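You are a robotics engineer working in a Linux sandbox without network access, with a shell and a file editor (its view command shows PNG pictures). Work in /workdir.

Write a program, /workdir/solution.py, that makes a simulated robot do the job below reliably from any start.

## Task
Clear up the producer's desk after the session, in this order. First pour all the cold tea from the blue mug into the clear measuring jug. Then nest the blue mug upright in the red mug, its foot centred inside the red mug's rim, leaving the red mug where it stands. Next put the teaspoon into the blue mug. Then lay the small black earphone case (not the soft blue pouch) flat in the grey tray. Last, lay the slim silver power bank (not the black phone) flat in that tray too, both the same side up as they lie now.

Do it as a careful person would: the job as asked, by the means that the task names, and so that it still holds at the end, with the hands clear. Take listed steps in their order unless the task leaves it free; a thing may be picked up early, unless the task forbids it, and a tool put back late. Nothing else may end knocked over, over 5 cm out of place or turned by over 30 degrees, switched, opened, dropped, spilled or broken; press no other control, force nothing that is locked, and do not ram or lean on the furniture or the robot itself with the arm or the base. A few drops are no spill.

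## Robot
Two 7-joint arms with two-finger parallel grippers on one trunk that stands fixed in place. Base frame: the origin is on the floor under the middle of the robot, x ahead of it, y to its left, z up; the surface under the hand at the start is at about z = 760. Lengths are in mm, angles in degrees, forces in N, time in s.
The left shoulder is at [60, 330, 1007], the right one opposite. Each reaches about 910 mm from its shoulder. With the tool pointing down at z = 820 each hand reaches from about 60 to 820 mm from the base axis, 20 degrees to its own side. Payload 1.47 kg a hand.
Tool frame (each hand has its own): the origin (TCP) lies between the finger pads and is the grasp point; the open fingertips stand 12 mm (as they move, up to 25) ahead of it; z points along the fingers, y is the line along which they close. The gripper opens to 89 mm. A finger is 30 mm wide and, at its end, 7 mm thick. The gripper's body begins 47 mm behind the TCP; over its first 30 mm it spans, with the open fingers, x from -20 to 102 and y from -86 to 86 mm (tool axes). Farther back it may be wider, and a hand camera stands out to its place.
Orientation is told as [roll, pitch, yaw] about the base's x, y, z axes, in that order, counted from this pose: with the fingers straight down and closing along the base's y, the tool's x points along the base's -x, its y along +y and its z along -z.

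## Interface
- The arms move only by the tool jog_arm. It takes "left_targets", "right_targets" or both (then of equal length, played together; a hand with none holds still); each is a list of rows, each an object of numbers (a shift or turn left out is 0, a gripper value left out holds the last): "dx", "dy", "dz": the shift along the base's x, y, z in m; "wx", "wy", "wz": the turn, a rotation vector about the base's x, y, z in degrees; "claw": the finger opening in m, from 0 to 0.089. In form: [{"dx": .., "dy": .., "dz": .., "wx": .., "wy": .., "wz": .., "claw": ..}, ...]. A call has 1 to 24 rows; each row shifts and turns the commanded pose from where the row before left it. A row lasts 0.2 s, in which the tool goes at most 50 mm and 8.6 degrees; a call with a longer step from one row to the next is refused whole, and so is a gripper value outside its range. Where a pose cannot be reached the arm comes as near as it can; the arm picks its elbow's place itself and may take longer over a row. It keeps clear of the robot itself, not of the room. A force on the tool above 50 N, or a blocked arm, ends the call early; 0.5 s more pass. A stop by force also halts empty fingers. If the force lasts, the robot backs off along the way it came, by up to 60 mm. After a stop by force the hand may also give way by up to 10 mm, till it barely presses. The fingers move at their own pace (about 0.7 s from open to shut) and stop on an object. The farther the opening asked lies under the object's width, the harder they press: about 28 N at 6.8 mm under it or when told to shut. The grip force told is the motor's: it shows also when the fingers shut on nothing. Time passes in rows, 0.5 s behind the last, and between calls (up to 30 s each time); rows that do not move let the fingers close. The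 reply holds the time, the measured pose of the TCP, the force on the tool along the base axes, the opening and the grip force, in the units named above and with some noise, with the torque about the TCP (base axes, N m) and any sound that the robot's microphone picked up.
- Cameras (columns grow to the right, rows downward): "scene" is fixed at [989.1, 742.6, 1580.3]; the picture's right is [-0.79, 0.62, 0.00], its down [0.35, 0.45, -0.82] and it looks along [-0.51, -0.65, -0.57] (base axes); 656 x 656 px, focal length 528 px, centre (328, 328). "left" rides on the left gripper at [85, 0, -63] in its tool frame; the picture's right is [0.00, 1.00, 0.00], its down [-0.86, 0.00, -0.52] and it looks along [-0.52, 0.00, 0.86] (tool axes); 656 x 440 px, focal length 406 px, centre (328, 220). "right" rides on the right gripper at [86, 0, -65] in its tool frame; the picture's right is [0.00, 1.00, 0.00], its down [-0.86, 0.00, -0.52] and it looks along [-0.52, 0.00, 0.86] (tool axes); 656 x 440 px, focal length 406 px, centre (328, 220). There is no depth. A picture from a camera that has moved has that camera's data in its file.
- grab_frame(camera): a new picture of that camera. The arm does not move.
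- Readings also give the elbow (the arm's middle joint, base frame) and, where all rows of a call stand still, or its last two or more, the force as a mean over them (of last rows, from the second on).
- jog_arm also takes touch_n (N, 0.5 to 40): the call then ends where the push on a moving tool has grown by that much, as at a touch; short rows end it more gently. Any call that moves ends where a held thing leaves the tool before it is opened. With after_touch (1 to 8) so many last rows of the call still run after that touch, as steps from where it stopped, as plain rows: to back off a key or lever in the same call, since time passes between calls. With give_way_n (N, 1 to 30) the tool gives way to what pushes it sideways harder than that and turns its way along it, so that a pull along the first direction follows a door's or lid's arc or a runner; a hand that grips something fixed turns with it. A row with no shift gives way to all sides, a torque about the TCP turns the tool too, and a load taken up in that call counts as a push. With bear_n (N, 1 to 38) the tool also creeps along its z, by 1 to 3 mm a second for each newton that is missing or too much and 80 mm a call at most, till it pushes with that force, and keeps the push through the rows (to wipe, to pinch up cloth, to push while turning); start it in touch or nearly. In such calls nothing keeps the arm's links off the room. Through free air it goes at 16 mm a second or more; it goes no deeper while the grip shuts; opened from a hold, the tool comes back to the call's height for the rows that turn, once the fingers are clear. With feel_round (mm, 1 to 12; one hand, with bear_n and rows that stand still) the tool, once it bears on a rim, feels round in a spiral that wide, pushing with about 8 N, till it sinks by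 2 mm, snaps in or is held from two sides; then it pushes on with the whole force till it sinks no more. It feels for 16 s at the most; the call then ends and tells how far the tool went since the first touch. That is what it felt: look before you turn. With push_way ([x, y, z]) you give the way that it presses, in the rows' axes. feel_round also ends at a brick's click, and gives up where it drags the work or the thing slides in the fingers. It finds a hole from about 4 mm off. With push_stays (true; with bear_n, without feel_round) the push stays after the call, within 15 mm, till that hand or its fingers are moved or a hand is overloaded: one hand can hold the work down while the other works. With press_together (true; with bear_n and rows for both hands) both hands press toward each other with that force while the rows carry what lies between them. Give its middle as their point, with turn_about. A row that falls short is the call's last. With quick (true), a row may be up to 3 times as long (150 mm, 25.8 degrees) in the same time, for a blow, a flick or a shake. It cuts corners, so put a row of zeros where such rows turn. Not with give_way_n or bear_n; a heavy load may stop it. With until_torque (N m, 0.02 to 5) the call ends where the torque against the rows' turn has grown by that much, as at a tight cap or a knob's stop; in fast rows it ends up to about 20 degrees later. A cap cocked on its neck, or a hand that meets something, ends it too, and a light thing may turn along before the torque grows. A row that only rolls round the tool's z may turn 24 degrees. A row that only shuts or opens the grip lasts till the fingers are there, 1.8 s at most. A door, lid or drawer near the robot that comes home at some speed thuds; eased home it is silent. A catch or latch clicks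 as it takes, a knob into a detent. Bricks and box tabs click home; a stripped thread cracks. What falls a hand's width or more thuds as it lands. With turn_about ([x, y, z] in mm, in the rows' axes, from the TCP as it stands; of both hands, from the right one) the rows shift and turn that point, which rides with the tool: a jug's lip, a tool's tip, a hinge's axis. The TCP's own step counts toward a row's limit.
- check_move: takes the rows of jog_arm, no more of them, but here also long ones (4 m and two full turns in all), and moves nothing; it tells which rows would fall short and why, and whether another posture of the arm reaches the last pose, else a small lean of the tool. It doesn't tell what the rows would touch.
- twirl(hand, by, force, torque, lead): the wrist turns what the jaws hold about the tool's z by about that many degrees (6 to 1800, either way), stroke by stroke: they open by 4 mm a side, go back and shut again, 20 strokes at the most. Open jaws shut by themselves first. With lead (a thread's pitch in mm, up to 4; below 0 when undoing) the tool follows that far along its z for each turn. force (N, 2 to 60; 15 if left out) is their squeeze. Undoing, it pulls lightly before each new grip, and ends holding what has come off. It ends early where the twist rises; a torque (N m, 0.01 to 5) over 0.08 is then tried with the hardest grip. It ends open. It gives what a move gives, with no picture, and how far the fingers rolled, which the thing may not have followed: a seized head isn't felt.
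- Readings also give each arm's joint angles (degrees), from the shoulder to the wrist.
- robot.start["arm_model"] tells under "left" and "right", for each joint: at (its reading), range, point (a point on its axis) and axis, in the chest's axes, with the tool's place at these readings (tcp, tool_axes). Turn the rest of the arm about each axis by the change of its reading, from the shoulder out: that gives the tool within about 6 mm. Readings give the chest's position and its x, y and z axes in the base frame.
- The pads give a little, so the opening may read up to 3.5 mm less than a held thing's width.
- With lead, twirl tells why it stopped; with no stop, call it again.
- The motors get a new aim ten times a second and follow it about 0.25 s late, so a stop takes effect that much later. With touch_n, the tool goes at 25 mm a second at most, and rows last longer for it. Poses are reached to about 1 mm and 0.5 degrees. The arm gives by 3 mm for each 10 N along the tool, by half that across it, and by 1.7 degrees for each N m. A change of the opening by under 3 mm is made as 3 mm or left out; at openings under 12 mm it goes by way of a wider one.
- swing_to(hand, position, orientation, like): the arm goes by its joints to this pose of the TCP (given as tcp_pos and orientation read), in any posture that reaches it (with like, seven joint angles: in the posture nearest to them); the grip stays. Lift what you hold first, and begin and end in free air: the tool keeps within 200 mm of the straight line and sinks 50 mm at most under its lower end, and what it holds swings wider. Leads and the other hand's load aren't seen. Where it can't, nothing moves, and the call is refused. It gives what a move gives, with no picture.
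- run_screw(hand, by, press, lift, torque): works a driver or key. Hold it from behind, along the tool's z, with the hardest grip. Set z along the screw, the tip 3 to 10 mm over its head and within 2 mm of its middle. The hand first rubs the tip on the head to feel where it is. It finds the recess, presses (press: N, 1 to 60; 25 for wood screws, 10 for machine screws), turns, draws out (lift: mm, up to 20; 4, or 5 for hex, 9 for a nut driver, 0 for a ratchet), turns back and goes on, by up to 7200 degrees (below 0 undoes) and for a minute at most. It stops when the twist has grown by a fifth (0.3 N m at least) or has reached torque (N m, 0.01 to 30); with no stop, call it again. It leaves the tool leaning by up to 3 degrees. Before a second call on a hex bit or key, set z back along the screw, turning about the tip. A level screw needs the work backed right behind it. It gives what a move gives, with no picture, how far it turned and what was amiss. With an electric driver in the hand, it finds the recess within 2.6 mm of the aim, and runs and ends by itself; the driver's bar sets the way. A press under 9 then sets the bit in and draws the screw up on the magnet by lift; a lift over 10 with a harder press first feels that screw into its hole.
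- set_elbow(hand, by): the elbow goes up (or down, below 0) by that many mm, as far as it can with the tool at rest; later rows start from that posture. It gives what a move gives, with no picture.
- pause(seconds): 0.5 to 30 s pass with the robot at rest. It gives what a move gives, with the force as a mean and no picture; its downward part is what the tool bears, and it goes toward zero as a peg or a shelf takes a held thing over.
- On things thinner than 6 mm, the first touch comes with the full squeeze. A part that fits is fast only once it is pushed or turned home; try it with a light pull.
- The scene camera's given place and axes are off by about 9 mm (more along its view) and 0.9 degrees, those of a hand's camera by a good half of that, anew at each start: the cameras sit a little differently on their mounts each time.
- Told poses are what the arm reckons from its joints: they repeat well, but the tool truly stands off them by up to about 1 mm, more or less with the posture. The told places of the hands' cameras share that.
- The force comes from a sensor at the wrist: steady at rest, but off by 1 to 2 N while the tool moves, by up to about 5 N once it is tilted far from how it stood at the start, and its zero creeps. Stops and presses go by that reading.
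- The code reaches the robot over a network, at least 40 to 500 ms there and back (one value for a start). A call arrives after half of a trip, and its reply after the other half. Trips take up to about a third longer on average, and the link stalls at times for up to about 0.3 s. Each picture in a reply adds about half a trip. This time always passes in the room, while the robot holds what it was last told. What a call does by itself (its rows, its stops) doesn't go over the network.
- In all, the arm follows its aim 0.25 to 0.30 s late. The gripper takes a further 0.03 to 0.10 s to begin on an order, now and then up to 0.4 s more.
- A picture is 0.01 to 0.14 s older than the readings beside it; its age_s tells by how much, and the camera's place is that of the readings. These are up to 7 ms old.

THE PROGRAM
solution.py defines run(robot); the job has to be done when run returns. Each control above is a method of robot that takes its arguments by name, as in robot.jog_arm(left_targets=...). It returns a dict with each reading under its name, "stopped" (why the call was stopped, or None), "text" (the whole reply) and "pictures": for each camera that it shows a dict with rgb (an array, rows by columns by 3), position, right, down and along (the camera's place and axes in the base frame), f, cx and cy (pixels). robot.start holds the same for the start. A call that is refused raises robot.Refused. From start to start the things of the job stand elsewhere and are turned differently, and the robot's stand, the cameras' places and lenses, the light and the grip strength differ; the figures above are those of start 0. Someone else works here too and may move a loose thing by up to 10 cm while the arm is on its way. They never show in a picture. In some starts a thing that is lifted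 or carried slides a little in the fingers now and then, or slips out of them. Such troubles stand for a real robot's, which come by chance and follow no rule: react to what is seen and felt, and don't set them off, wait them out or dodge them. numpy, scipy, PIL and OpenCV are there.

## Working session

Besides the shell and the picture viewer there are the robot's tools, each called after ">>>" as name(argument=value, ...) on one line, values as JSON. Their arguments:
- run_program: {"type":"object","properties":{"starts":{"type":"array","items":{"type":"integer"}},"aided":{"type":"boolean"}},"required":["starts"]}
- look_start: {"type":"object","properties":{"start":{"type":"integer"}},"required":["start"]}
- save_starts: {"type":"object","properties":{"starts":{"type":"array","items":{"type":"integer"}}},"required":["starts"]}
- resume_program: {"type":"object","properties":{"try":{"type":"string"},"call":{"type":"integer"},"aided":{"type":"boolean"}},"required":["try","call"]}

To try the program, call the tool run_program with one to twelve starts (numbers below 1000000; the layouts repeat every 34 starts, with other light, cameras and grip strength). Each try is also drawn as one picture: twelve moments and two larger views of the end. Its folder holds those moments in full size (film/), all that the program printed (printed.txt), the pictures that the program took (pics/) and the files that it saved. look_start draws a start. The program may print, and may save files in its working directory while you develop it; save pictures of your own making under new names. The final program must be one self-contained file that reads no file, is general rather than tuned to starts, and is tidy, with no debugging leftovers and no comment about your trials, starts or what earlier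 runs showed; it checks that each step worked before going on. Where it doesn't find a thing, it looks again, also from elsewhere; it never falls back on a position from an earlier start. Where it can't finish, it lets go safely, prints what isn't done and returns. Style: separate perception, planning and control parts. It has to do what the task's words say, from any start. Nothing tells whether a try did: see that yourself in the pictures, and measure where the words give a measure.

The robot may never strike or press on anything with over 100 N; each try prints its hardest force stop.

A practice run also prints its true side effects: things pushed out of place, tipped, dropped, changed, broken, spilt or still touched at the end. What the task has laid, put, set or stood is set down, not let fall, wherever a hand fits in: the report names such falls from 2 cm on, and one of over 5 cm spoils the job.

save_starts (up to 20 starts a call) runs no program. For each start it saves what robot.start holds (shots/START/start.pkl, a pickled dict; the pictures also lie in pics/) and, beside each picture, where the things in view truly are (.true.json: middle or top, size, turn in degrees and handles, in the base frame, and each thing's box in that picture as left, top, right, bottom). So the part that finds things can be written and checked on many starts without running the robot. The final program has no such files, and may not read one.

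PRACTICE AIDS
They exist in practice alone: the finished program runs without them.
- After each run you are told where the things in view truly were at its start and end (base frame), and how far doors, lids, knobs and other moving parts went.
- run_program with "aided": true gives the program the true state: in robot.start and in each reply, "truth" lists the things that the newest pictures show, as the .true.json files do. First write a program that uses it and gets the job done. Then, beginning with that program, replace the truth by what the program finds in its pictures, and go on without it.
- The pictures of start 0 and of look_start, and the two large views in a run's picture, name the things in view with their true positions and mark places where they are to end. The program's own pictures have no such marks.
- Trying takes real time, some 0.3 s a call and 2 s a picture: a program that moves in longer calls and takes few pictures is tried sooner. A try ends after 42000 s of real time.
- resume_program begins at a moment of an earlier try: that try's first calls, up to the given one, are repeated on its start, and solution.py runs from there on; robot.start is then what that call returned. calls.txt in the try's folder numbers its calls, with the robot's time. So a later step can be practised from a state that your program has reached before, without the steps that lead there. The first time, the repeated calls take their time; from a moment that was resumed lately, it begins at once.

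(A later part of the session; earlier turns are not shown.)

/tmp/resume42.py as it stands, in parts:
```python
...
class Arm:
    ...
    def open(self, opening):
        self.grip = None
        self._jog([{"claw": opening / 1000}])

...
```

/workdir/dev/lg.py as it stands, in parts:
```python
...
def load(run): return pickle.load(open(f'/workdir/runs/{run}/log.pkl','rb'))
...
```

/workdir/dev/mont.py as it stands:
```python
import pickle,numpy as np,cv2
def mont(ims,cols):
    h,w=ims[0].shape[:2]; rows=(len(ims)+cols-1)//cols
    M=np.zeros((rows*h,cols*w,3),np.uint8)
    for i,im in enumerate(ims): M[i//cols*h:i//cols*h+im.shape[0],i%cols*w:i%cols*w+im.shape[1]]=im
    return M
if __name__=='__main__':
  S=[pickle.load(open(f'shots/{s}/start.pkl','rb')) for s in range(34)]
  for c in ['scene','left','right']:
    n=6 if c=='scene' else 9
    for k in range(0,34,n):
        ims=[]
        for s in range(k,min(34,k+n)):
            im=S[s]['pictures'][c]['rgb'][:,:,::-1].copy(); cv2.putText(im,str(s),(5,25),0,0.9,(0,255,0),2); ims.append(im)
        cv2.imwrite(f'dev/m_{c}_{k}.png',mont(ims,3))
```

>>> run_program(starts=[100,101,102,103,104,105,106,107,108,109,110,111], aided=false)

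```text
start 100: the program ran to its end; ended at 416 s after 283 calls; force stops 0; side effects: none; picture: runs/027_start100/film.png
truly, at the start (base frame, mm): mug middle [380.0, -330.0, 807.0], turned -1.0 degrees; measuring jug middle [638.0, -454.0, 832.0], turned 82.0 degrees; mug middle [667.0, -42.0, 807.0], turned -164.0 degrees; teaspoon middle [535.0, -276.0, 767.0], turned -117.0 degrees; earphone case middle [316.0, 512.0, 809.0], turned 14.0 degrees; drive tray top [430.0, 80.0, 763.0], turned -90.0 degrees; slim power bank middle [558.0, 56.0, 766.0], turned -81.0 degrees; drive tray middle [430.0, 80.0, 772.0], turned -90.0 degrees
truly, at the end (base frame, mm): mug middle [674.0, -51.0, 899.0], turned -125.0 degrees; measuring jug middle [638.0, -454.0, 832.0], turned 83.0 degrees; mug middle [667.0, -42.0, 807.0], turned -164.0 degrees; earphone case middle [431.0, 16.0, 779.0], turned -180.0 degrees; drive tray top [430.0, 80.0, 763.0], turned -90.0 degrees; slim power bank middle [430.0, 124.0, 770.0], turned -180.0 degrees; right light bar middle [862.0, -442.0, 1091.0], turned -90.0 degrees; soft pouch middle [437.0, 576.0, 809.0]; mobile phone middle [425.0, 269.0, 764.0], turned -93.0 degrees; microphone preamp low cut selector middle [786.0, -528.0, 875.0], turned to -0.0 degrees (shut 0.0, open 120.0); padded laptop sleeve middle [415.0, 547.0, 777.0], turned -89.0 degrees
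truly, parts that move: right light bar power key slides from 0 (shut) to 3 (open) mm: -0 at the start, -0 to -0 on the way, -0 at the end; microphone preamp gain knob turns from 0 (shut) to 270 (open) degrees: -0 at the start, -0 to -0 on the way, -0 at the end; microphone preamp low cut selector turns from 0 (shut) to 120 (open) degrees: -0 at the start, -0 to -0 on the way, -0 at the end; microphone preamp pad switch turns from -7 (shut) to 7 (open) degrees: -7 at the start, -7 to -7 on the way, -7 at the end; headphone amplifier singer level knob turns from 0 (shut) to 270 (open) degrees: -0 at the start, -0 to -0 on the way, -0 at the end; headphone amplifier drums level knob turns from 0 (shut) to 270 (open) degrees: -0 at the start, -0 to -0 on the way, -0 at the end; headphone amplifier guest level knob turns from 0 (shut) to 270 (open) degrees: -0 at the start, -0 to -0 on the way, -0 at the end; microphone preamp phantom power switch turns from -7 (shut) to 7 (open) degrees: -7 at the start, -7 to -7 on the way, -7 at the end
The desk is cleared.

start 101: the program ran to its end; ended at 457 s after 297 calls; force stops 0; side effects: none; picture: runs/027_start101/film.png
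truly, at the start (base frame, mm): mug middle [499.0, -440.0, 807.0], turned 132.0 degrees; measuring jug middle [685.0, -490.0, 832.0], turned -100.0 degrees; mug middle [761.0, -217.0, 807.0], turned 154.0 degrees; teaspoon middle [458.0, -219.0, 767.0], turned 4.0 degrees; earphone case middle [533.0, 348.0, 809.0], turned -111.0 degrees; drive tray top [530.0, -20.0, 763.0], turned -90.0 degrees; slim power bank middle [758.0, -16.0, 766.0], turned -80.0 degrees; drive tray middle [530.0, -20.0, 772.0], turned -90.0 degrees; mobile phone middle [525.0, 169.0, 764.0], turned -93.0 degrees
truly, at the end (base frame, mm): mug middle [759.0, -228.0, 898.0], turned -171.0 degrees; measuring jug middle [685.0, -490.0, 832.0], turned -100.0 degrees; mug middle [761.0, -217.0, 807.0], turned 154.0 degrees; teaspoon middle [792.0, -215.0, 923.0], turned -115.0 degrees; earphone case middle [530.0, 32.0, 779.0], turned -180.0 degrees; drive tray top [530.0, -20.0, 763.0], turned -90.0 degrees; slim power bank middle [530.0, -75.0, 770.0], turned 0.0 degrees; soft pouch middle [537.0, 476.0, 809.0]; padded laptop sleeve middle [515.0, 447.0, 777.0], turned -89.0 degrees
truly, parts that move: right light bar power key slides from 0 (shut) to 3 (open) mm: -0 at the start, -0 to -0 on the way, -0 at the end; microphone preamp gain knob turns from 0 (shut) to 270 (open) degrees: -0 at the start, -0 to -0 on the way, -0 at the end; microphone preamp low cut selector turns from 0 (shut) to 120 (open) degrees: -0 at the start, -0 to -0 on the way, -0 at the end; headphone amplifier singer level knob turns from 0 (shut) to 270 (open) degrees: -0 at the start, -0 to -0 on the way, -0 at the end; headphone amplifier drums level knob turns from 0 (shut) to 270 (open) degrees: -0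 at the start, -0 to -0 on the way, -0 at the end; headphone amplifier guest level knob turns from 0 (shut) to 270 (open) degrees: -0 at the start, -0 to -0 on the way, -0 at the end; microphone preamp pad switch turns from -7 (shut) to 7 (open) degrees: -7 at the start, -7 to -7 on the way, -7 at the end; keyboard tray slides from 0 (shut) to 170 (open) mm: 0 at the start, 0 to 0 on the way, 0 at the end
Setback: the teaspoon is not where it was expected
The desk is cleared.

start 102: the program ran to its end; ended at 505 s after 264 calls; force stops 0; side effects: none; picture: runs/027_start102/film.png
truly, at the start (base frame, mm): mug middle [436.0, -341.0, 807.0], turned 61.0 degrees; measuring jug middle [712.0, -440.0, 832.0], turned 27.0 degrees; mug middle [694.0, -63.0, 807.0], turned 149.0 degrees; teaspoon middle [528.0, -143.0, 767.0], turned -75.0 degrees; earphone case middle [491.0, 459.0, 809.0], turned -74.0 degrees; drive tray top [480.0, 80.0, 763.0], turned -90.0 degrees; slim power bank middle [613.0, 70.0, 766.0], turned 167.0 degrees
truly, at the end (base frame, mm): mug middle [691.0, -69.0, 899.0], turned 169.0 degrees; measuring jug middle [712.0, -440.0, 832.0], turned 27.0 degrees; mug middle [694.0, -63.0, 807.0], turned 149.0 degrees; teaspoon middle [726.0, -81.0, 922.0], turned 151.0 degrees; earphone case middle [481.0, 19.0, 779.0], turned -180.0 degrees; drive tray top [480.0, 80.0, 763.0], turned -90.0 degrees; slim power bank middle [482.0, 135.0, 770.0], turned -180.0 degrees; soft pouch middle [487.0, 576.0, 809.0]; mobile phone middle [475.0, 269.0, 764.0], turned -93.0 degrees; padded laptop sleeve middle [465.0, 547.0, 777.0], turned -89.0 degrees
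truly, parts that move: headphone amplifier singer level knob turns from 0 (shut) to 270 (open) degrees: -0 at the start, -0 to -0 on the way, -0 at the end; headphone amplifier drums level knob turns from 0 (shut) to 270 (open) degrees: -0 at the start, -0 to -0 on the way, -0 at the end; headphone amplifier guest level knob turns from 0 (shut) to 270 (open) degrees: -0 at the start, -0 to -0 on the way, -0 at the end; microphone preamp gain knob turns from 0 (shut) to 270 (open) degrees: -0 at the start, -0 to -0 on the way, -0 at the end; microphone preamp low cut selector turns from 0 (shut) to 120 (open) degrees: -0 at the start, -0 to -0 on the way, -0 at the end; microphone preamp pad switch turns from -7 (shut) to 7 (open) degrees: -7 at the start, -7 to -7 on the way, -7 at the end; wide screen power key slides from 0 (shut) to 3 (open) mm: -0 at the start, -0 to -0 on the way, -0 at the end
The desk is cleared.

start 103: the program ran to its end; ended at 490 s after 293 calls; force stops 0; side effects: none; picture: runs/027_start103/film.png
truly, at the start (base frame, mm): mug middle [403.0, -448.0, 807.0], turned 119.0 degrees; measuring jug middle [649.0, -563.0, 832.0], turned 141.0 degrees; mug middle [775.0, -160.0, 807.0], turned -83.0 degrees; teaspoon middle [483.0, -230.0, 767.0], turned 173.0 degrees; earphone case middle [415.0, 358.0, 809.0], turned -87.0 degrees; drive tray top [480.0, -20.0, 763.0], turned -90.0 degrees; slim power bank middle [777.0, 34.0, 766.0], turned 93.0 degrees; drive tray middle [480.0, -20.0, 772.0], turned -90.0 degrees; mobile phone middle [475.0, 169.0, 764.0], turned -93.0 degrees
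truly, at the end (base frame, mm): mug middle [758.0, -152.0, 899.0], turned -148.0 degrees; measuring jug middle [649.0, -563.0, 832.0], turned 141.0 degrees; mug middle [775.0, -160.0, 807.0], turned -83.0 degrees; teaspoon middle [784.0, -137.0, 917.0], turned -157.0 degrees; earphone case middle [482.0, -80.0, 779.0], turned 178.0 degrees; drive tray top [480.0, -20.0, 763.0], turned -90.0 degrees; slim power bank middle [481.0, 35.0, 770.0], turned 0.0 degrees; soft pouch middle [487.0, 476.0, 809.0]; padded laptop sleeve middle [465.0, 447.0, 777.0], turned -89.0 degrees
truly, parts that move: microphone preamp gain knob turns from 0 (shut) to 270 (open) degrees: -0 at the start, -0 to -0 on the way, -0 at the end; microphone preamp low cut selector turns from 0 (shut) to 120 (open) degrees: -0 at the start, -0 to -0 on the way, -0 at the end; headphone amplifier singer level knob turns from 0 (shut) to 270 (open) degrees: -0 at the start, -0 to -0 on the way, -0 at the end; microphone preamp pad switch turns from -7 (shut) to 7 (open) degrees: -7 at the start, -7 to -7 on the way, -7 at the end; headphone amplifier drums level knob turns from 0 (shut) to 270 (open) degrees: -0 at the start, -0 to -0 on the way, -0 at the end; headphone amplifier guest level knob turns from 0 (shut) to 270 (open) degrees: -0 at the start, -0 to -0 on the way, -0 at the end; headphone amplifier power switch turns from -7 (shut) to 7 (open) degrees: -7 at the start, -7 to -7 on the way, -7 at the end; left light bar power key slides from 0 (shut) to 3 (open) mm: -0 at the start, -0 to -0 on the way, -0 at the end
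The desk is cleared.

start 104: the program ran to its end; ended at 388 s after 263 calls; force stops 0; side effects: none; picture: runs/027_start104/film.png
truly, at the start (base frame, mm): mug middle [425.0, -307.0, 807.0], turned -55.0 degrees; measuring jug middle [496.0, -547.0, 832.0], turned 2.0 degrees; mug middle [716.0, -105.0, 807.0], turned 175.0 degrees; teaspoon middle [433.0, -189.0, 767.0], turned -168.0 degrees; earphone case middle [442.0, 354.0, 809.0], turned 107.0 degrees; drive tray top [430.0, -20.0, 763.0], turned -90.0 degrees; slim power bank middle [743.0, 43.0, 766.0], turned 177.0 degrees; drive tray middle [430.0, -20.0, 772.0], turned -90.0 degrees; mobile phone middle [425.0, 169.0, 764.0], turned -93.0 degrees
truly, at the end (base frame, mm): mug middle [722.0, -120.0, 899.0], turned -130.0 degrees; measuring jug middle [495.0, -547.0, 832.0], turned 2.0 degrees; mug middle [716.0, -105.0, 807.0], turned 175.0 degrees; teaspoon middle [750.0, -98.0, 921.0], turned -152.0 degrees; earphone case middle [430.0, -83.0, 779.0], turned 0.0 degrees; drive tray top [430.0, -20.0, 763.0], turned -90.0 degrees; slim power bank middle [430.0, 24.0, 770.0], turned -180.0 degrees; soft pouch middle [437.0, 476.0, 809.0]; right light bar middle [862.0, -542.0, 1091.0], turned -90.0 degrees; padded laptop sleeve middle [415.0, 447.0, 777.0], turned -89.0 degrees
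truly, parts that move: microphone preamp gain knob turns from 0 (shut) to 270 (open) degrees: -0 at the start, -0 to -0 on the way, -0 at the end; microphone preamp low cut selector turns from 0 (shut) to 120 (open) degrees: -0 at the start, -0 to -0 on the way, -0 at the end; headphone amplifier singer level knob turns from 0 (shut) to 270 (open) degrees: -0 at the start, -0 to -0 on the way, -0 at the end; microphone preamp pad switch turns from -7 (shut) to 7 (open) degrees: -7 at the start, -7 to -7 on the way, -7 at the end; headphone amplifier drums level knob turns from 0 (shut) to 270 (open) degrees: -0 at the start, -0 to -0 on the way, -0 at the end; right light bar power key slides from 0 (shut) to 3 (open) mm: -0 at the start, -0 to -0 on the way, -0 at the end
The desk is cleared.

start 105: the program ran to its end; ended at 406 s after 258 calls; force stops 0; side effects: none; picture: runs/027_start105/film.png
truly, at the start (base frame, mm): mug middle [395.0, -440.0, 807.0], turned -4.0 degrees; measuring jug middle [718.0, -428.0, 832.0], turned 155.0 degrees; mug middle [661.0, -242.0, 807.0], turned 85.0 degrees; teaspoon middle [451.0, -311.0, 767.0], turned -131.0 degrees; earphone case middle [472.0, 361.0, 809.0], turned -113.0 degrees; drive tray top [480.0, -20.0, 763.0], turned -90.0 degrees; slim power bank middle [623.0, -93.0, 766.0], turned 8.0 degrees
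truly, at the end (base frame, mm): mug middle [673.0, -273.0, 899.0], turned -45.0 degrees; measuring jug middle [718.0, -428.0, 832.0], turned 155.0 degrees; mug middle [661.0, -242.0, 807.0], turned 85.0 degrees; teaspoon middle [679.0, -260.0, 921.0], turned 177.0 degrees; earphone case middle [482.0, -80.0, 779.0], turned 180.0 degrees; drive tray top [480.0, -20.0, 763.0], turned -90.0 degrees; slim power bank middle [480.0, 35.0, 770.0], turned 0.0 degrees; soft pouch middle [487.0, 476.0, 809.0]; padded laptop sleeve middle [465.0, 447.0, 777.0], turned -89.0 degrees; right light bar middle [912.0, -542.0, 1091.0], turned -90.0 degrees
truly, parts that move: headphone amplifier singer level knob turns from 0 (shut) to 270 (open) degrees: -0 at the start, -0 to -0 on the way, -0 at the end; microphone preamp gain knob turns from 0 (shut) to 270 (open) degrees: -0 at the start, -0 to -0 on the way, -0 at the end; microphone preamp low cut selector turns from 0 (shut) to 120 (open) degrees: -0 at the start, -0 to -0 on the way, -0 at the end; microphone preamp pad switch turns from -7 (shut) to 7 (open) degrees: -7 at the start, -7 to -7 on the way, -7 at the end; headphone amplifier drums level knob turns from 0 (shut) to 270 (open) degrees: -0 at the start, -0 to -0 on the way, -0 at the end; headphone amplifier guest level knob turns from 0 (shut) to 270 (open) degrees: -0 at the start, -0 to -0 on the way, -0 at the end; right light bar power key slides from 0 (shut) to 3 (open) mm: -0 at the start, -0 to -0 on the way, -0 at the end; left light bar power key slides from 0 (shut) to 3 (open) mm: -0 at the start, -0 to -0 on the way, -0 at the end
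The desk is cleared.

start 106: the program ran to its end; ended at 449 s after 264 calls; force stops 0; side effects: none; picture: runs/027_start106/film.png
truly, at the start (base frame, mm): mug middle [477.0, -362.0, 807.0], turned 59.0 degrees; measuring jug middle [688.0, -256.0, 832.0], turned -96.0 degrees; mug middle [634.0, -74.0, 807.0], turned -85.0 degrees; teaspoon middle [301.0, -80.0, 767.0], turned -80.0 degrees; earphone case middle [312.0, 460.0, 809.0], turned -13.0 degrees; drive tray top [430.0, 80.0, 763.0], turned -90.0 degrees; slim power bank middle [700.0, 102.0, 766.0], turned -3.0 degrees
truly, at the end (base frame, mm): mug middle [615.0, -53.0, 898.0], turned 171.0 degrees; measuring jug middle [688.0, -256.0, 832.0], turned -96.0 degrees; mug middle [634.0, -74.0, 807.0], turned -85.0 degrees; teaspoon middle [647.0, -45.0, 921.0], turned -144.0 degrees; earphone case middle [431.0, 20.0, 779.0], turned -180.0 degrees; drive tray top [430.0, 80.0, 763.0], turned -90.0 degrees; slim power bank middle [432.0, 135.0, 770.0], turned 0.0 degrees; right light bar middle [862.0, -442.0, 1091.0], turned -90.0 degrees; soft pouch middle [437.0, 576.0, 809.0]; mobile phone middle [425.0, 269.0, 764.0], turned -93.0 degrees; microphone preamp low cut selector middle [786.0, -529.0, 875.0], turned to -0.0 degrees (shut 0.0, open 120.0); padded laptop sleeve middle [415.0, 547.0, 777.0], turned -89.0 degrees
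truly, parts that move: microphone preamp low cut selector turns from 0 (shut) to 120 (open) degrees: -0 at the start, -0 to -0 on the way, -0 at the end; microphone preamp pad switch turns from -7 (shut) to 7 (open) degrees: -7 at the start, -7 to -7 on the way, -7 at the end; headphone amplifier singer level knob turns from 0 (shut) to 270 (open) degrees: -0 at the start, -0 to -0 on the way, -0 at the end; headphone amplifier drums level knob turns from 0 (shut) to 270 (open) degrees: -0 at the start, -0 to -0 on the way, -0 at the end; headphone amplifier guest level knob turns from 0 (shut) to 270 (open) degrees: -0 at the start, -0 to -0 on the way, -0 at the end; right light bar power key slides from 0 (shut) to 3 (open) mm: -0 at the start, -0 to -0 on the way, -0 at the end; microphone preamp gain knob turns from 0 (shut) to 270 (open) degrees: -0 at the start, -0 to -0 on the way, -0 at the end
The desk is cleared.

start 107: the program ran to its end; ended at 449 s after 270 calls; force stops 0; side effects: none; picture: runs/027_start107/film.png
truly, at the start (base frame, mm): mug middle [516.0, -365.0, 807.0], turned 126.0 degrees; measuring jug middle [722.0, -301.0, 832.0], turned 62.0 degrees; mug middle [526.0, -156.0, 807.0], turned -71.0 degrees; teaspoon middle [387.0, -159.0, 767.0], turned 42.0 degrees; earphone case middle [429.0, 469.0, 809.0], turned -9.0 degrees; drive tray top [480.0, 80.0, 763.0], turned -90.0 degrees; slim power bank middle [713.0, -53.0, 766.0], turned -148.0 degrees; drive tray middle [480.0, 80.0, 772.0], turned -90.0 degrees
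truly, at the end (base frame, mm): mug middle [528.0, -123.0, 899.0], turned 64.0 degrees; measuring jug middle [722.0, -301.0, 832.0], turned 62.0 degrees; mug middle [526.0, -156.0, 807.0], turned -71.0 degrees; teaspoon middle [538.0, -144.0, 921.0], turned 165.0 degrees; earphone case middle [481.0, 22.0, 779.0], turned 180.0 degrees; drive tray top [480.0, 80.0, 763.0], turned -90.0 degrees; slim power bank middle [481.0, 135.0, 770.0], turned -180.0 degrees; right light bar middle [912.0, -442.0, 1091.0], turned -90.0 degrees; soft pouch middle [487.0, 576.0, 809.0]; mobile phone middle [475.0, 269.0, 764.0], turned -93.0 degrees; padded laptop sleeve middle [465.0, 547.0, 777.0], turned -89.0 degrees
truly, parts that move: microphone preamp gain knob turns from 0 (shut) to 270 (open) degrees: -0 at the start, -0 to -0 on the way, -0 at the end; microphone preamp low cut selector turns from 0 (shut) to 120 (open) degrees: -0 at the start, -0 to -0 on the way, -0 at the end; microphone preamp pad switch turns from -7 (shut) to 7 (open) degrees: -7 at the start, -7 to -7 on the way, -7 at the end; headphone amplifier singer level knob turns from 0 (shut) to 270 (open) degrees: -0 at the start, -0 to -0 on the way, -0 at the end; headphone amplifier drums level knob turns from 0 (shut) to 270 (open) degrees: -0 at the start, -0 to -0 on the way, -0 at the end; headphone amplifier guest level knob turns from 0 (shut) to 270 (open) degrees: -0 at the start, -0 to -0 on the way, -0 at the end; keyboard tray slides from 0 (shut) to 170 (open) mm: 0 at the start, 0 to 0 on the way, 0 at the end; left light bar power key slides from 0 (shut) to 3 (open) mm: -0 at the start, -0 to -0 on the way, -0 at the end
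The desk is cleared.

start 108: the program ran to its end; ended at 512 s after 326 calls; force stops 0; side effects: none; picture: runs/027_start108/film.png
truly, at the start (base frame, mm): mug middle [373.0, -307.0, 807.0], turned -136.0 degrees; measuring jug middle [576.0, -391.0, 832.0], turned -78.0 degrees; mug middle [572.0, -92.0, 807.0], turned 168.0 degrees; teaspoon middle [382.0, -183.0, 767.0], turned -155.0 degrees; earphone case middle [387.0, 454.0, 809.0], turned -152.0 degrees; drive tray top [430.0, 80.0, 763.0], turned -90.0 degrees; slim power bank middle [571.0, 62.0, 766.0], turned 121.0 degrees; drive tray middle [430.0, 80.0, 772.0], turned -90.0 degrees; mobile phone middle [425.0, 269.0, 764.0], turned -93.0 degrees
truly, at the end (base frame, mm): mug middle [608.0, -101.0, 899.0], turned -15.0 degrees; measuring jug middle [576.0, -391.0, 832.0], turned -78.0 degrees; mug middle [573.0, -92.0, 807.0], turned 168.0 degrees; teaspoon middle [603.0, -81.0, 921.0], turned -131.0 degrees; earphone case middle [430.0, 19.0, 779.0], turned -179.0 degrees; drive tray top [430.0, 80.0, 763.0], turned -90.0 degrees; slim power bank middle [431.0, 124.0, 770.0], turned 180.0 degrees; right light bar middle [862.0, -442.0, 1091.0], turned -90.0 degrees; soft pouch middle [437.0, 576.0, 809.0]; microphone preamp gain knob middle [801.0, -471.0, 875.0], turned to -0.0 degrees (shut 0.0, open 270.0); mobile phone middle [425.0, 269.0, 764.0], turned -93.0 degrees; padded laptop sleeve middle [415.0, 547.0, 777.0], turned -89.0 degrees; microphone preamp low cut selector middle [786.0, -529.0, 875.0], turned to -0.0 degrees (shut 0.0, open 120.0)
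truly, parts that move: right light bar power key slides from 0 (shut) to 3 (open) mm: -0 at the start, -0 to -0 on the way, -0 at the end; microphone preamp gain knob turns from 0 (shut) to 270 (open) degrees: -0 at the start, -0 to -0 on the way, -0 at the end; microphone preamp low cut selector turns from 0 (shut) to 120 (open) degrees: -0 at the start, -0 to -0 on the way, -0 at the end; microphone preamp pad switch turns from -7 (shut) to 7 (open) degrees: -7 at the start, -7 to -7 on the way, -7 at the end; headphone amplifier singer level knob turns from 0 (shut) to 270 (open) degrees: -0 at the start, -0 to -0 on the way, -0 at the end; headphone amplifier drums level knob turns from 0 (shut) to 270 (open) degrees: -0 at the start, -0 to -0 on the way, -0 at the end; headphone amplifier guest level knob turns from 0 (shut) to 270 (open) degrees: -0 at the start, -0 to -0 on the way, -0 at the end
Setback: the teaspoon is not where it was expected
The desk is cleared.

start 109: the program ran to its end; ended at 413 s after 273 calls; force stops 0; side effects: none; picture: runs/027_start109/film.png
truly, at the start (base frame, mm): mug middle [511.0, -413.0, 807.0], turned -89.0 degrees; measuring jug middle [671.0, -359.0, 832.0], turned -113.0 degrees; mug middle [718.0, -86.0, 807.0], turned -58.0 degrees; teaspoon middle [461.0, -103.0, 767.0], turned 170.0 degrees; earphone case middle [407.0, 458.0, 809.0], turned -45.0 degrees; drive tray top [530.0, 80.0, 763.0], turned -90.0 degrees; slim power bank middle [680.0, 63.0, 766.0], turned 170.0 degrees
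truly, at the end (base frame, mm): mug middle [726.0, -76.0, 899.0], turned -17.0 degrees; measuring jug middle [671.0, -359.0, 832.0], turned -113.0 degrees; mug middle [718.0, -86.0, 807.0], turned -58.0 degrees; teaspoon middle [728.0, -66.0, 921.0], turned -170.0 degrees; earphone case middle [530.0, 21.0, 779.0], turned -180.0 degrees; drive tray top [530.0, 80.0, 763.0], turned -90.0 degrees; slim power bank middle [530.0, 135.0, 770.0], turned 180.0 degrees; soft pouch middle [537.0, 576.0, 809.0]; mobile phone middle [525.0, 269.0, 764.0], turned -93.0 degrees
truly, parts that move: headphone amplifier singer level knob turns from 0 (shut) to 270 (open) degrees: -0 at the start, -0 to -0 on the way, -0 at the end; headphone amplifier drums level knob turns from 0 (shut) to 270 (open) degrees: -0 at the start, -0 to -0 on the way, -0 at the end; headphone amplifier guest level knob turns from 0 (shut) to 270 (open) degrees: -0 at the start, -0 to -0 on the way, -0 at the end; microphone preamp gain knob turns from 0 (shut) to 270 (open) degrees: -0 at the start, -0 to -0 on the way, -0 at the end; microphone preamp low cut selector turns from 0 (shut) to 120 (open) degrees: -0 at the start, -0 to -0 on the way, -0 at the end; microphone preamp pad switch turns from -7 (shut) to 7 (open) degrees: -7 at the start, -7 to -7 on the way, -7 at the end
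The desk is cleared.

start 110: the program ran to its end; ended at 418 s after 294 calls; force stops 0; side effects: none; picture: runs/027_start110/film.png
truly, at the start (base frame, mm): mug middle [497.0, -487.0, 807.0], turned -5.0 degrees; measuring jug middle [567.0, -319.0, 832.0], turned 176.0 degrees; mug middle [730.0, -306.0, 807.0], turned -79.0 degrees; teaspoon middle [378.0, -305.0, 767.0], turned -124.0 degrees; earphone case middle [353.0, 419.0, 809.0], turned -94.0 degrees; drive tray top [480.0, -20.0, 763.0], turned -90.0 degrees; slim power bank middle [737.0, -95.0, 766.0], turned 110.0 degrees
truly, at the end (base frame, mm): mug middle [740.0, -301.0, 899.0], turned -47.0 degrees; measuring jug middle [567.0, -319.0, 832.0], turned 176.0 degrees; mug middle [730.0, -306.0, 807.0], turned -79.0 degrees; teaspoon middle [748.0, -284.0, 922.0], turned -143.0 degrees; earphone case middle [480.0, -83.0, 779.0], turned 180.0 degrees; drive tray top [480.0, -20.0, 763.0], turned -90.0 degrees; slim power bank middle [481.0, 25.0, 770.0], turned -180.0 degrees; soft pouch middle [487.0, 476.0, 809.0]; padded laptop sleeve middle [465.0, 447.0, 777.0], turned -89.0 degrees
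truly, parts that move: microphone preamp gain knob turns from 0 (shut) to 270 (open) degrees: -0 at the start, -0 to -0 on the way, -0 at the end; microphone preamp low cut selector turns from 0 (shut) to 120 (open) degrees: -0 at the start, -0 to -0 on the way, -0 at the end; headphone amplifier singer level knob turns from 0 (shut) to 270 (open) degrees: -0 at the start, -0 to -0 on the way, -0 at the end; microphone preamp pad switch turns from -7 (shut) to 7 (open) degrees: -7 at the start, -7 to -7 on the way, -7 at the end; right light bar power key slides from 0 (shut) to 3 (open) mm: -0 at the start, -0 to -0 on the way, -0 at the end
Setback: the teaspoon is not where it was expected
The desk is cleared.

start 111: the program ran to its end; ended at 551 s after 315 calls; force stops 0; side effects: none; picture: runs/027_start111/film.png
truly, at the start (base frame, mm): mug middle [556.0, -265.0, 807.0], turned -98.0 degrees; measuring jug middle [725.0, -523.0, 832.0], turned -94.0 degrees; mug middle [729.0, -285.0, 807.0], turned -97.0 degrees; teaspoon middle [452.0, -313.0, 767.0], turned 109.0 degrees; earphone case middle [396.0, 414.0, 809.0], turned -172.0 degrees; drive tray top [530.0, 30.0, 763.0], turned -90.0 degrees; slim power bank middle [681.0, 43.0, 766.0], turned 82.0 degrees
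truly, at the end (base frame, mm): mug middle [749.0, -270.0, 899.0], turned -10.0 degrees; measuring jug middle [725.0, -523.0, 832.0], turned -94.0 degrees; mug middle [729.0, -285.0, 807.0], turned -97.0 degrees; teaspoon middle [747.0, -257.0, 921.0], turned -145.0 degrees; earphone case middle [532.0, -29.0, 779.0], turned 0.0 degrees; drive tray top [530.0, 30.0, 763.0], turned -90.0 degrees; slim power bank middle [532.0, 77.0, 770.0], turned 0.0 degrees; soft pouch middle [537.0, 526.0, 809.0]; padded laptop sleeve middle [515.0, 497.0, 777.0], turned -89.0 degrees
truly, parts that move: headphone amplifier singer level knob turns from 0 (shut) to 270 (open) degrees: -0 at the start, -0 to -0 on the way, -0 at the end; microphone preamp gain knob turns from 0 (shut) to 270 (open) degrees: -0 at the start, -0 to -0 on the way, -0 at the end; microphone preamp low cut selector turns from 0 (shut) to 120 (open) degrees: -0 at the start, -0 to -0 on the way, -0 at the end; microphone preamp pad switch turns from -7 (shut) to 7 (open) degrees: -7 at the start, -7 to -7 on the way, -7 at the end; headphone amplifier drums level knob turns from 0 (shut) to 270 (open) degrees: -0 at the start, -0 to -0 on the way, -0 at the end; headphone amplifier guest level knob turns from 0 (shut) to 270 (open) degrees: -0 at the start, -0 to -0 on the way, -0 at the end
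Setback: the blue mug has slid in the fingers
The desk is cleared.
```

```bash
cd /workdir && cmp solution.py dev/final_027.py && ls runs/027_start100 runs/027_start100/film && ls runs/027_start100/pics | tail -6 && python - <<'E'
import numpy as np,glob,cv2,sys
sys.path.insert(0,'dev')
from mont import mont
D={100:((674,-51,-125),(667,-42,-164)),101:((759,-228,-171),(761,-217,154)),102:((691,-69,169),(694,-63,149)),103:((758,-152,-148),(775,-160,-83)),104:((722,-120,-130),(716,-105,175)),105:((673,-273,-45),(661,-242,85)),106:((615,-53,171),(634,-74,-85)),107:((528,-123,64),(526,-156,-71)),108:((608,-101,-15),(573,-92,168)),109:((726,-76,-17),(718,-86,-58)),110:((740,-301,-47),(730,-306,-79)),111:((749,-270,-10),(729,-285,-97))}
ax=lambda m:np.array(m[:2])-19*np.array([np.cos(np.radians(m[2])),np.sin(np.radians(m[2]))])
print({s:round(float(np.linalg.norm(ax(b)-ax(r))),1) for s,(b,r) in D.items()})
ims=[]
for s in D:
    F=sorted(glob.glob(f'runs/027_start{s}/pics/*.png'),key=lambda f:int(f.split('/')[-1].split('_')[0]))
    for f in F[-2:]:
        im=(255*(cv2.imread(f)/255.)**.7).astype(np.uint8); im=cv2.resize(im,None,fx=.5,fy=.5,interpolation=cv2.INTER_AREA); cv2.putText(im,str(s),(3,14),0,.5,(0,255,0),1); ims.append(im)
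cv2.imwrite('dev/v.png',mont(ims,4))
E
```

```text
runs/027_start100:
calls.txt
film
film.png
pics
printed.txt
solution.py

runs/027_start100/film:
00_0s.png
01_27s.png
02_45s.png
03_74s.png
04_92s.png
05_130s.png
06_152s.png
07_193s.png
08_229s.png
09_290s.png
10_342s.png
11_416s.png
314_left.json
314_left.png
316_left.json
316_left.png
320_right.json
320_right.png
{100: 1.4, 101: 0.4, 102: 0.7, 103: 1.6, 104: 1.4, 105: 1.4, 106: 1.7, 107: 2.0, 108: 1.9, 109: 0.6, 110: 0.7, 111: 1.2}
```

View /workdir/dev/v.png

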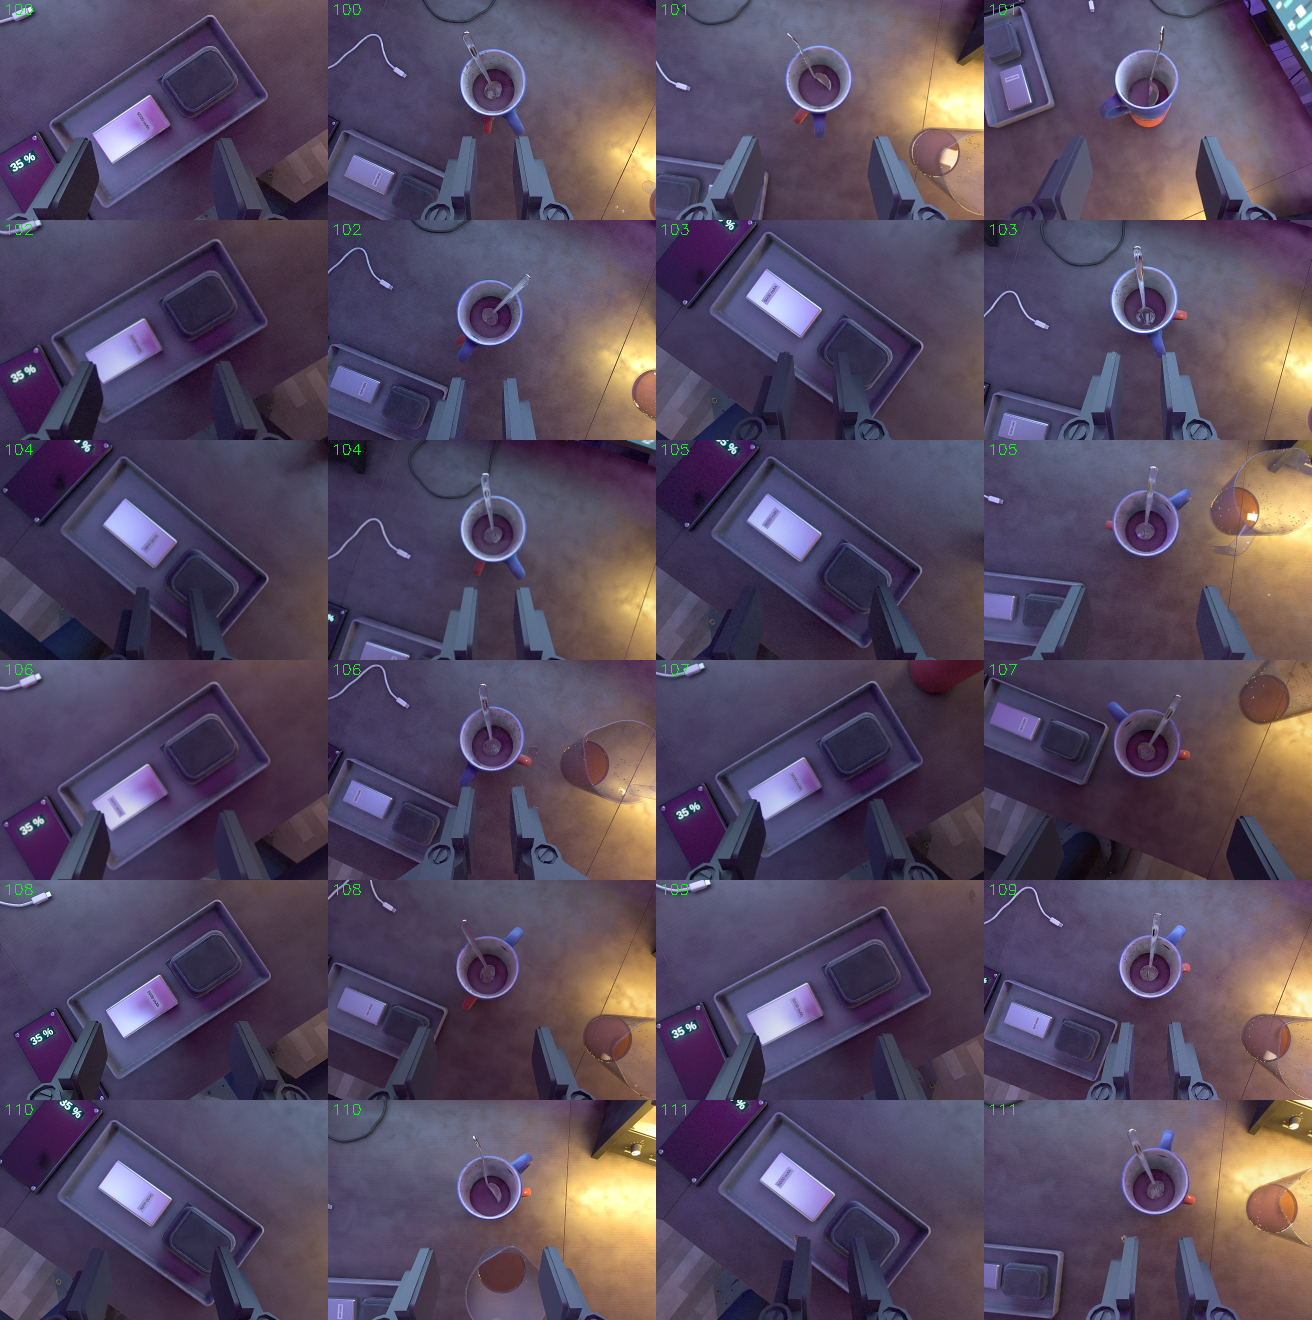

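View /workdir/runs/027_start100/film.png

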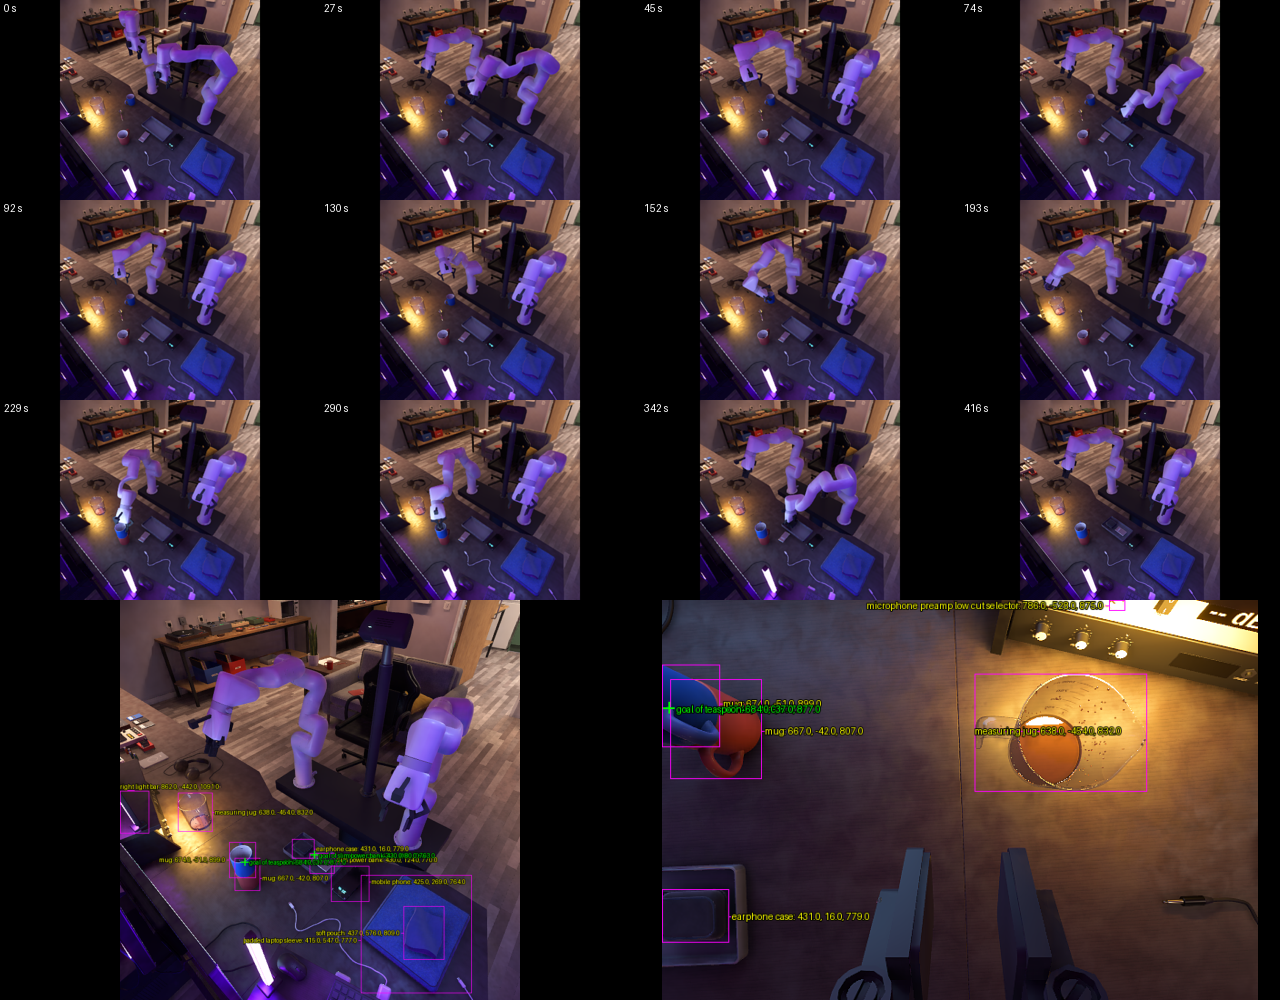

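```bash
cd /workdir && export OMP_NUM_THREADS=1 && python - <<'E'
import numpy as np,glob,cv2,sys,json
sys.path.insert(0,'dev')
from mont import mont
from lg import load
e=[e for e in load('023_start47') if e['r'].get('truth')][-1]; print([t for t in e['r']['truth'] if t['name'] in('mug','measuring jug')])
def pics(s): return sorted((f for f in glob.glob(f'runs/027_start{s}/pics/*.png') if '/000_' not in f),key=lambda f:int(f.split('/')[-1].split('_')[0]))
for s in (101,108,110,111): print(s,len(pics(s)))
print(json.load(open(pics(101)[20][:-3]+'json')))
ims=[]
for s in (110,111):
  for i,f in list(enumerate(pics(s)))[15:39]:
    im=(255*(cv2.imread(f)/255.)**.7).astype(np.uint8); im=cv2.resize(im,None,fx=.36,fy=.36,interpolation=cv2.INTER_AREA); cv2.putText(im,f'{s}:{i}',(3,14),0,.5,(0,255,0),1); ims.append(im)
cv2.imwrite('dev/v.png',mont(ims,6))
E
```

```text
[{'name': 'mug', 'centre': [652.0, -278.0, 898.0], 'size': [116.0, 78.0, 95.0], 'yaw': -142.0, 'tilt': 1, 'foot_top_z': [849.0, 948.0], 'handles': [[609.0, -312.0, 905.0]]}, {'name': 'measuring jug', 'centre': [762.0, -568.0, 832.0], 'size': [173.0, 120.0, 145.0], 'yaw': 77.0, 'tilt': 0, 'foot_top_z': [760.0, 905.0], 'handles': [[781.0, -490.0, 840.0]]}, {'name': 'mug', 'centre': [652.0, -255.0, 807.0], 'size': [116.0, 78.0, 95.0], 'yaw': 139.0, 'tilt': 0, 'foot_top_z': [760.0, 855.0], 'handles': [[612.0, -220.0, 815.0]]}]
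101 48
108 50
110 46
111 47
{'position': [678.2, -518.2, 1095.9], 'right': [0.2446, -0.9696, -0.0015], 'down': [-0.9575, -0.2413, -0.1579], 'along': [0.1527, 0.04, -0.9875], 'f': 406.3, 'cx': 328.0, 'cy': 220.0, 'age_s': 0.07}
```

View /workdir/dev/v.png

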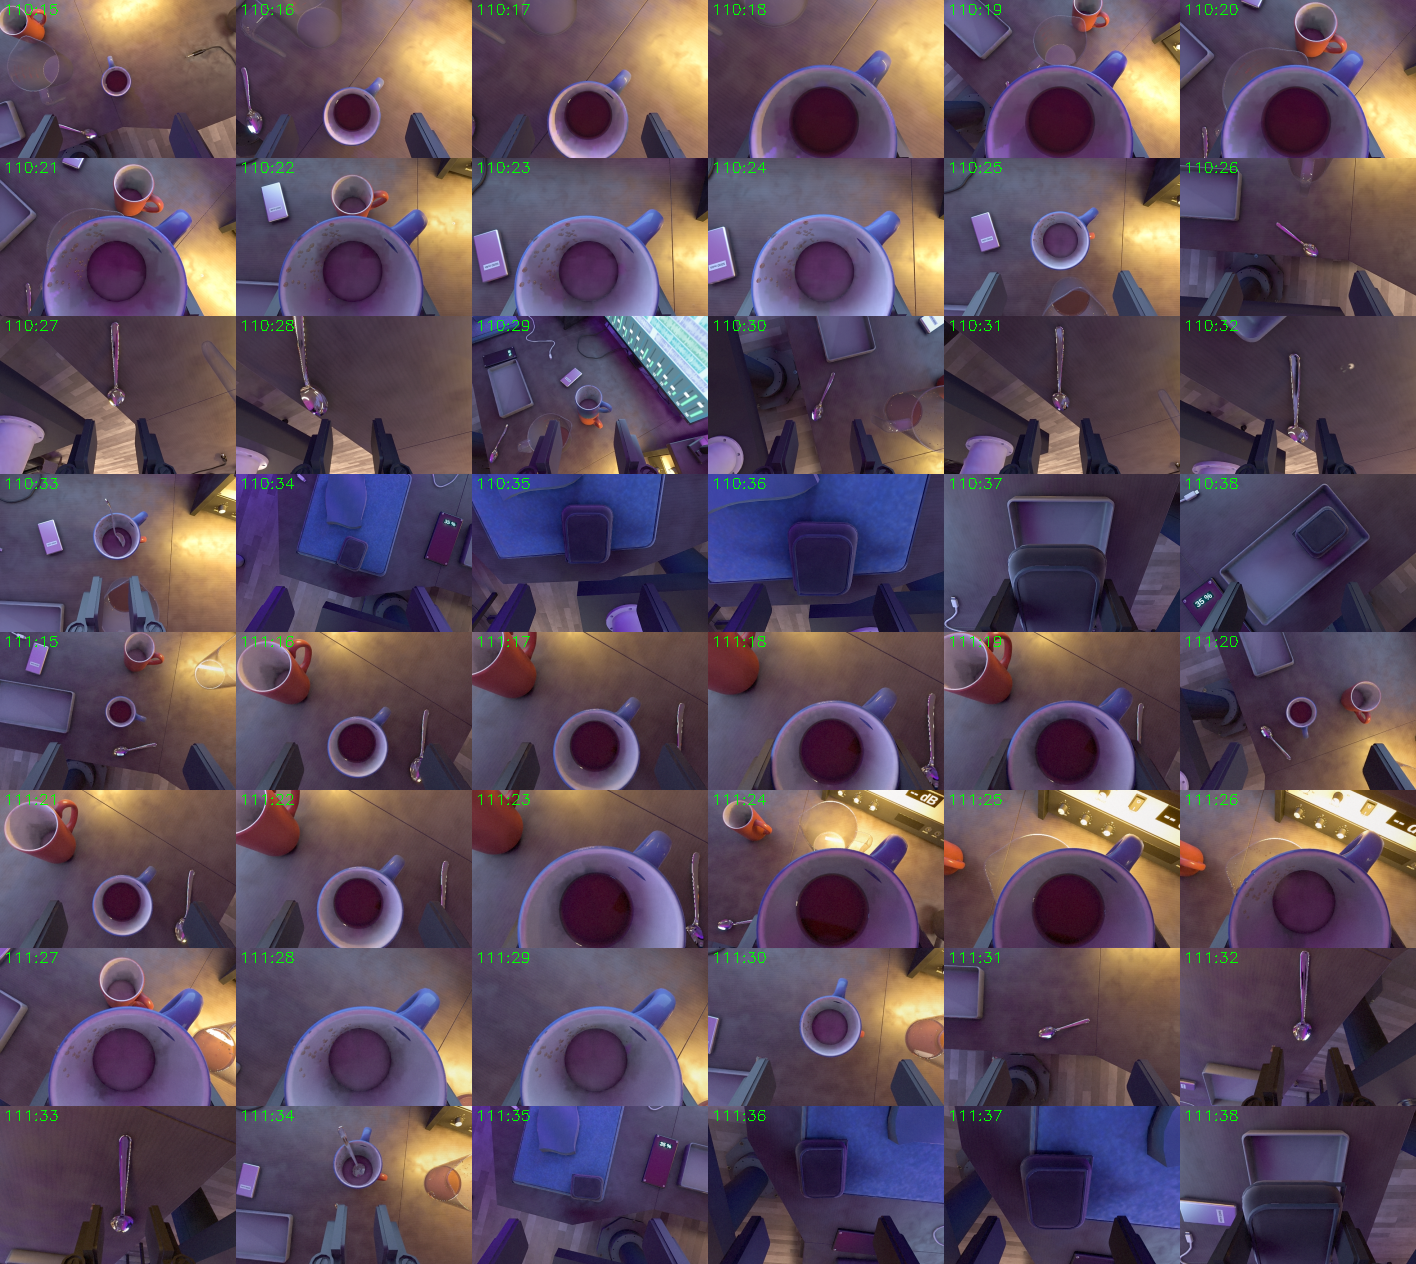

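```bash
cd /workdir && export OMP_NUM_THREADS=1 && python - <<'E'
import numpy as np,glob,cv2,sys,json
sys.path.insert(0,'dev')
from mont import mont
def pics(s): return sorted((f for f in glob.glob(f'runs/027_start{s}/pics/*.png') if '/000_' not in f),key=lambda f:int(f.split('/')[-1].split('_')[0]))
def tile(im,t):
    im=(255*(im/255.)**.7).astype(np.uint8); im=cv2.resize(im,(236,158),interpolation=cv2.INTER_AREA); cv2.putText(im,t,(3,14),0,.5,(0,255,0),1); return im
ims=[tile(cv2.imread(f),f'{s}:{i}') for s in (101,108) for i,f in list(enumerate(pics(s)))[25:37]]
def proj(f,p):
    j=json.load(open(f[:-3]+'json')); d=np.array(p)-j['position']; z=d@j['along']; return np.array([j['cx']+j['f']*(d@j['right'])/z,j['cy']+j['f']*(d@j['down'])/z]),z,np.linalg.norm(d[:2])/-d[2]
RED={100:(685,-37),102:(710,-73),104:(735,-107),107:(520,-138),109:(708,-70),110:(726,-287)}
for z,lo,hi,name in ((850,0,24,'red'),(940,22,31,'blue')):
  for s,r in RED.items():
    c=[(proj(f,[*r,z])[2],i,f) for i,f in list(enumerate(pics(s)))[lo:hi] if (np.abs(proj(f,[*r,z])[0]-[328,200])<[270,150]).all() and proj(f,[*r,z])[1]>170]
    _,i,f=min(c); (u,v),d,_=proj(f,[*r,z]); k=406/d*50
    ims.append(tile(cv2.getRectSubPix(cv2.imread(f),(int(3*k),int(2*k)),(float(u),float(v))),f'{name} {s}:{i}'))
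cv2.imwrite('dev/v.png',mont(ims,6))
E
```

```text
(no output)
```

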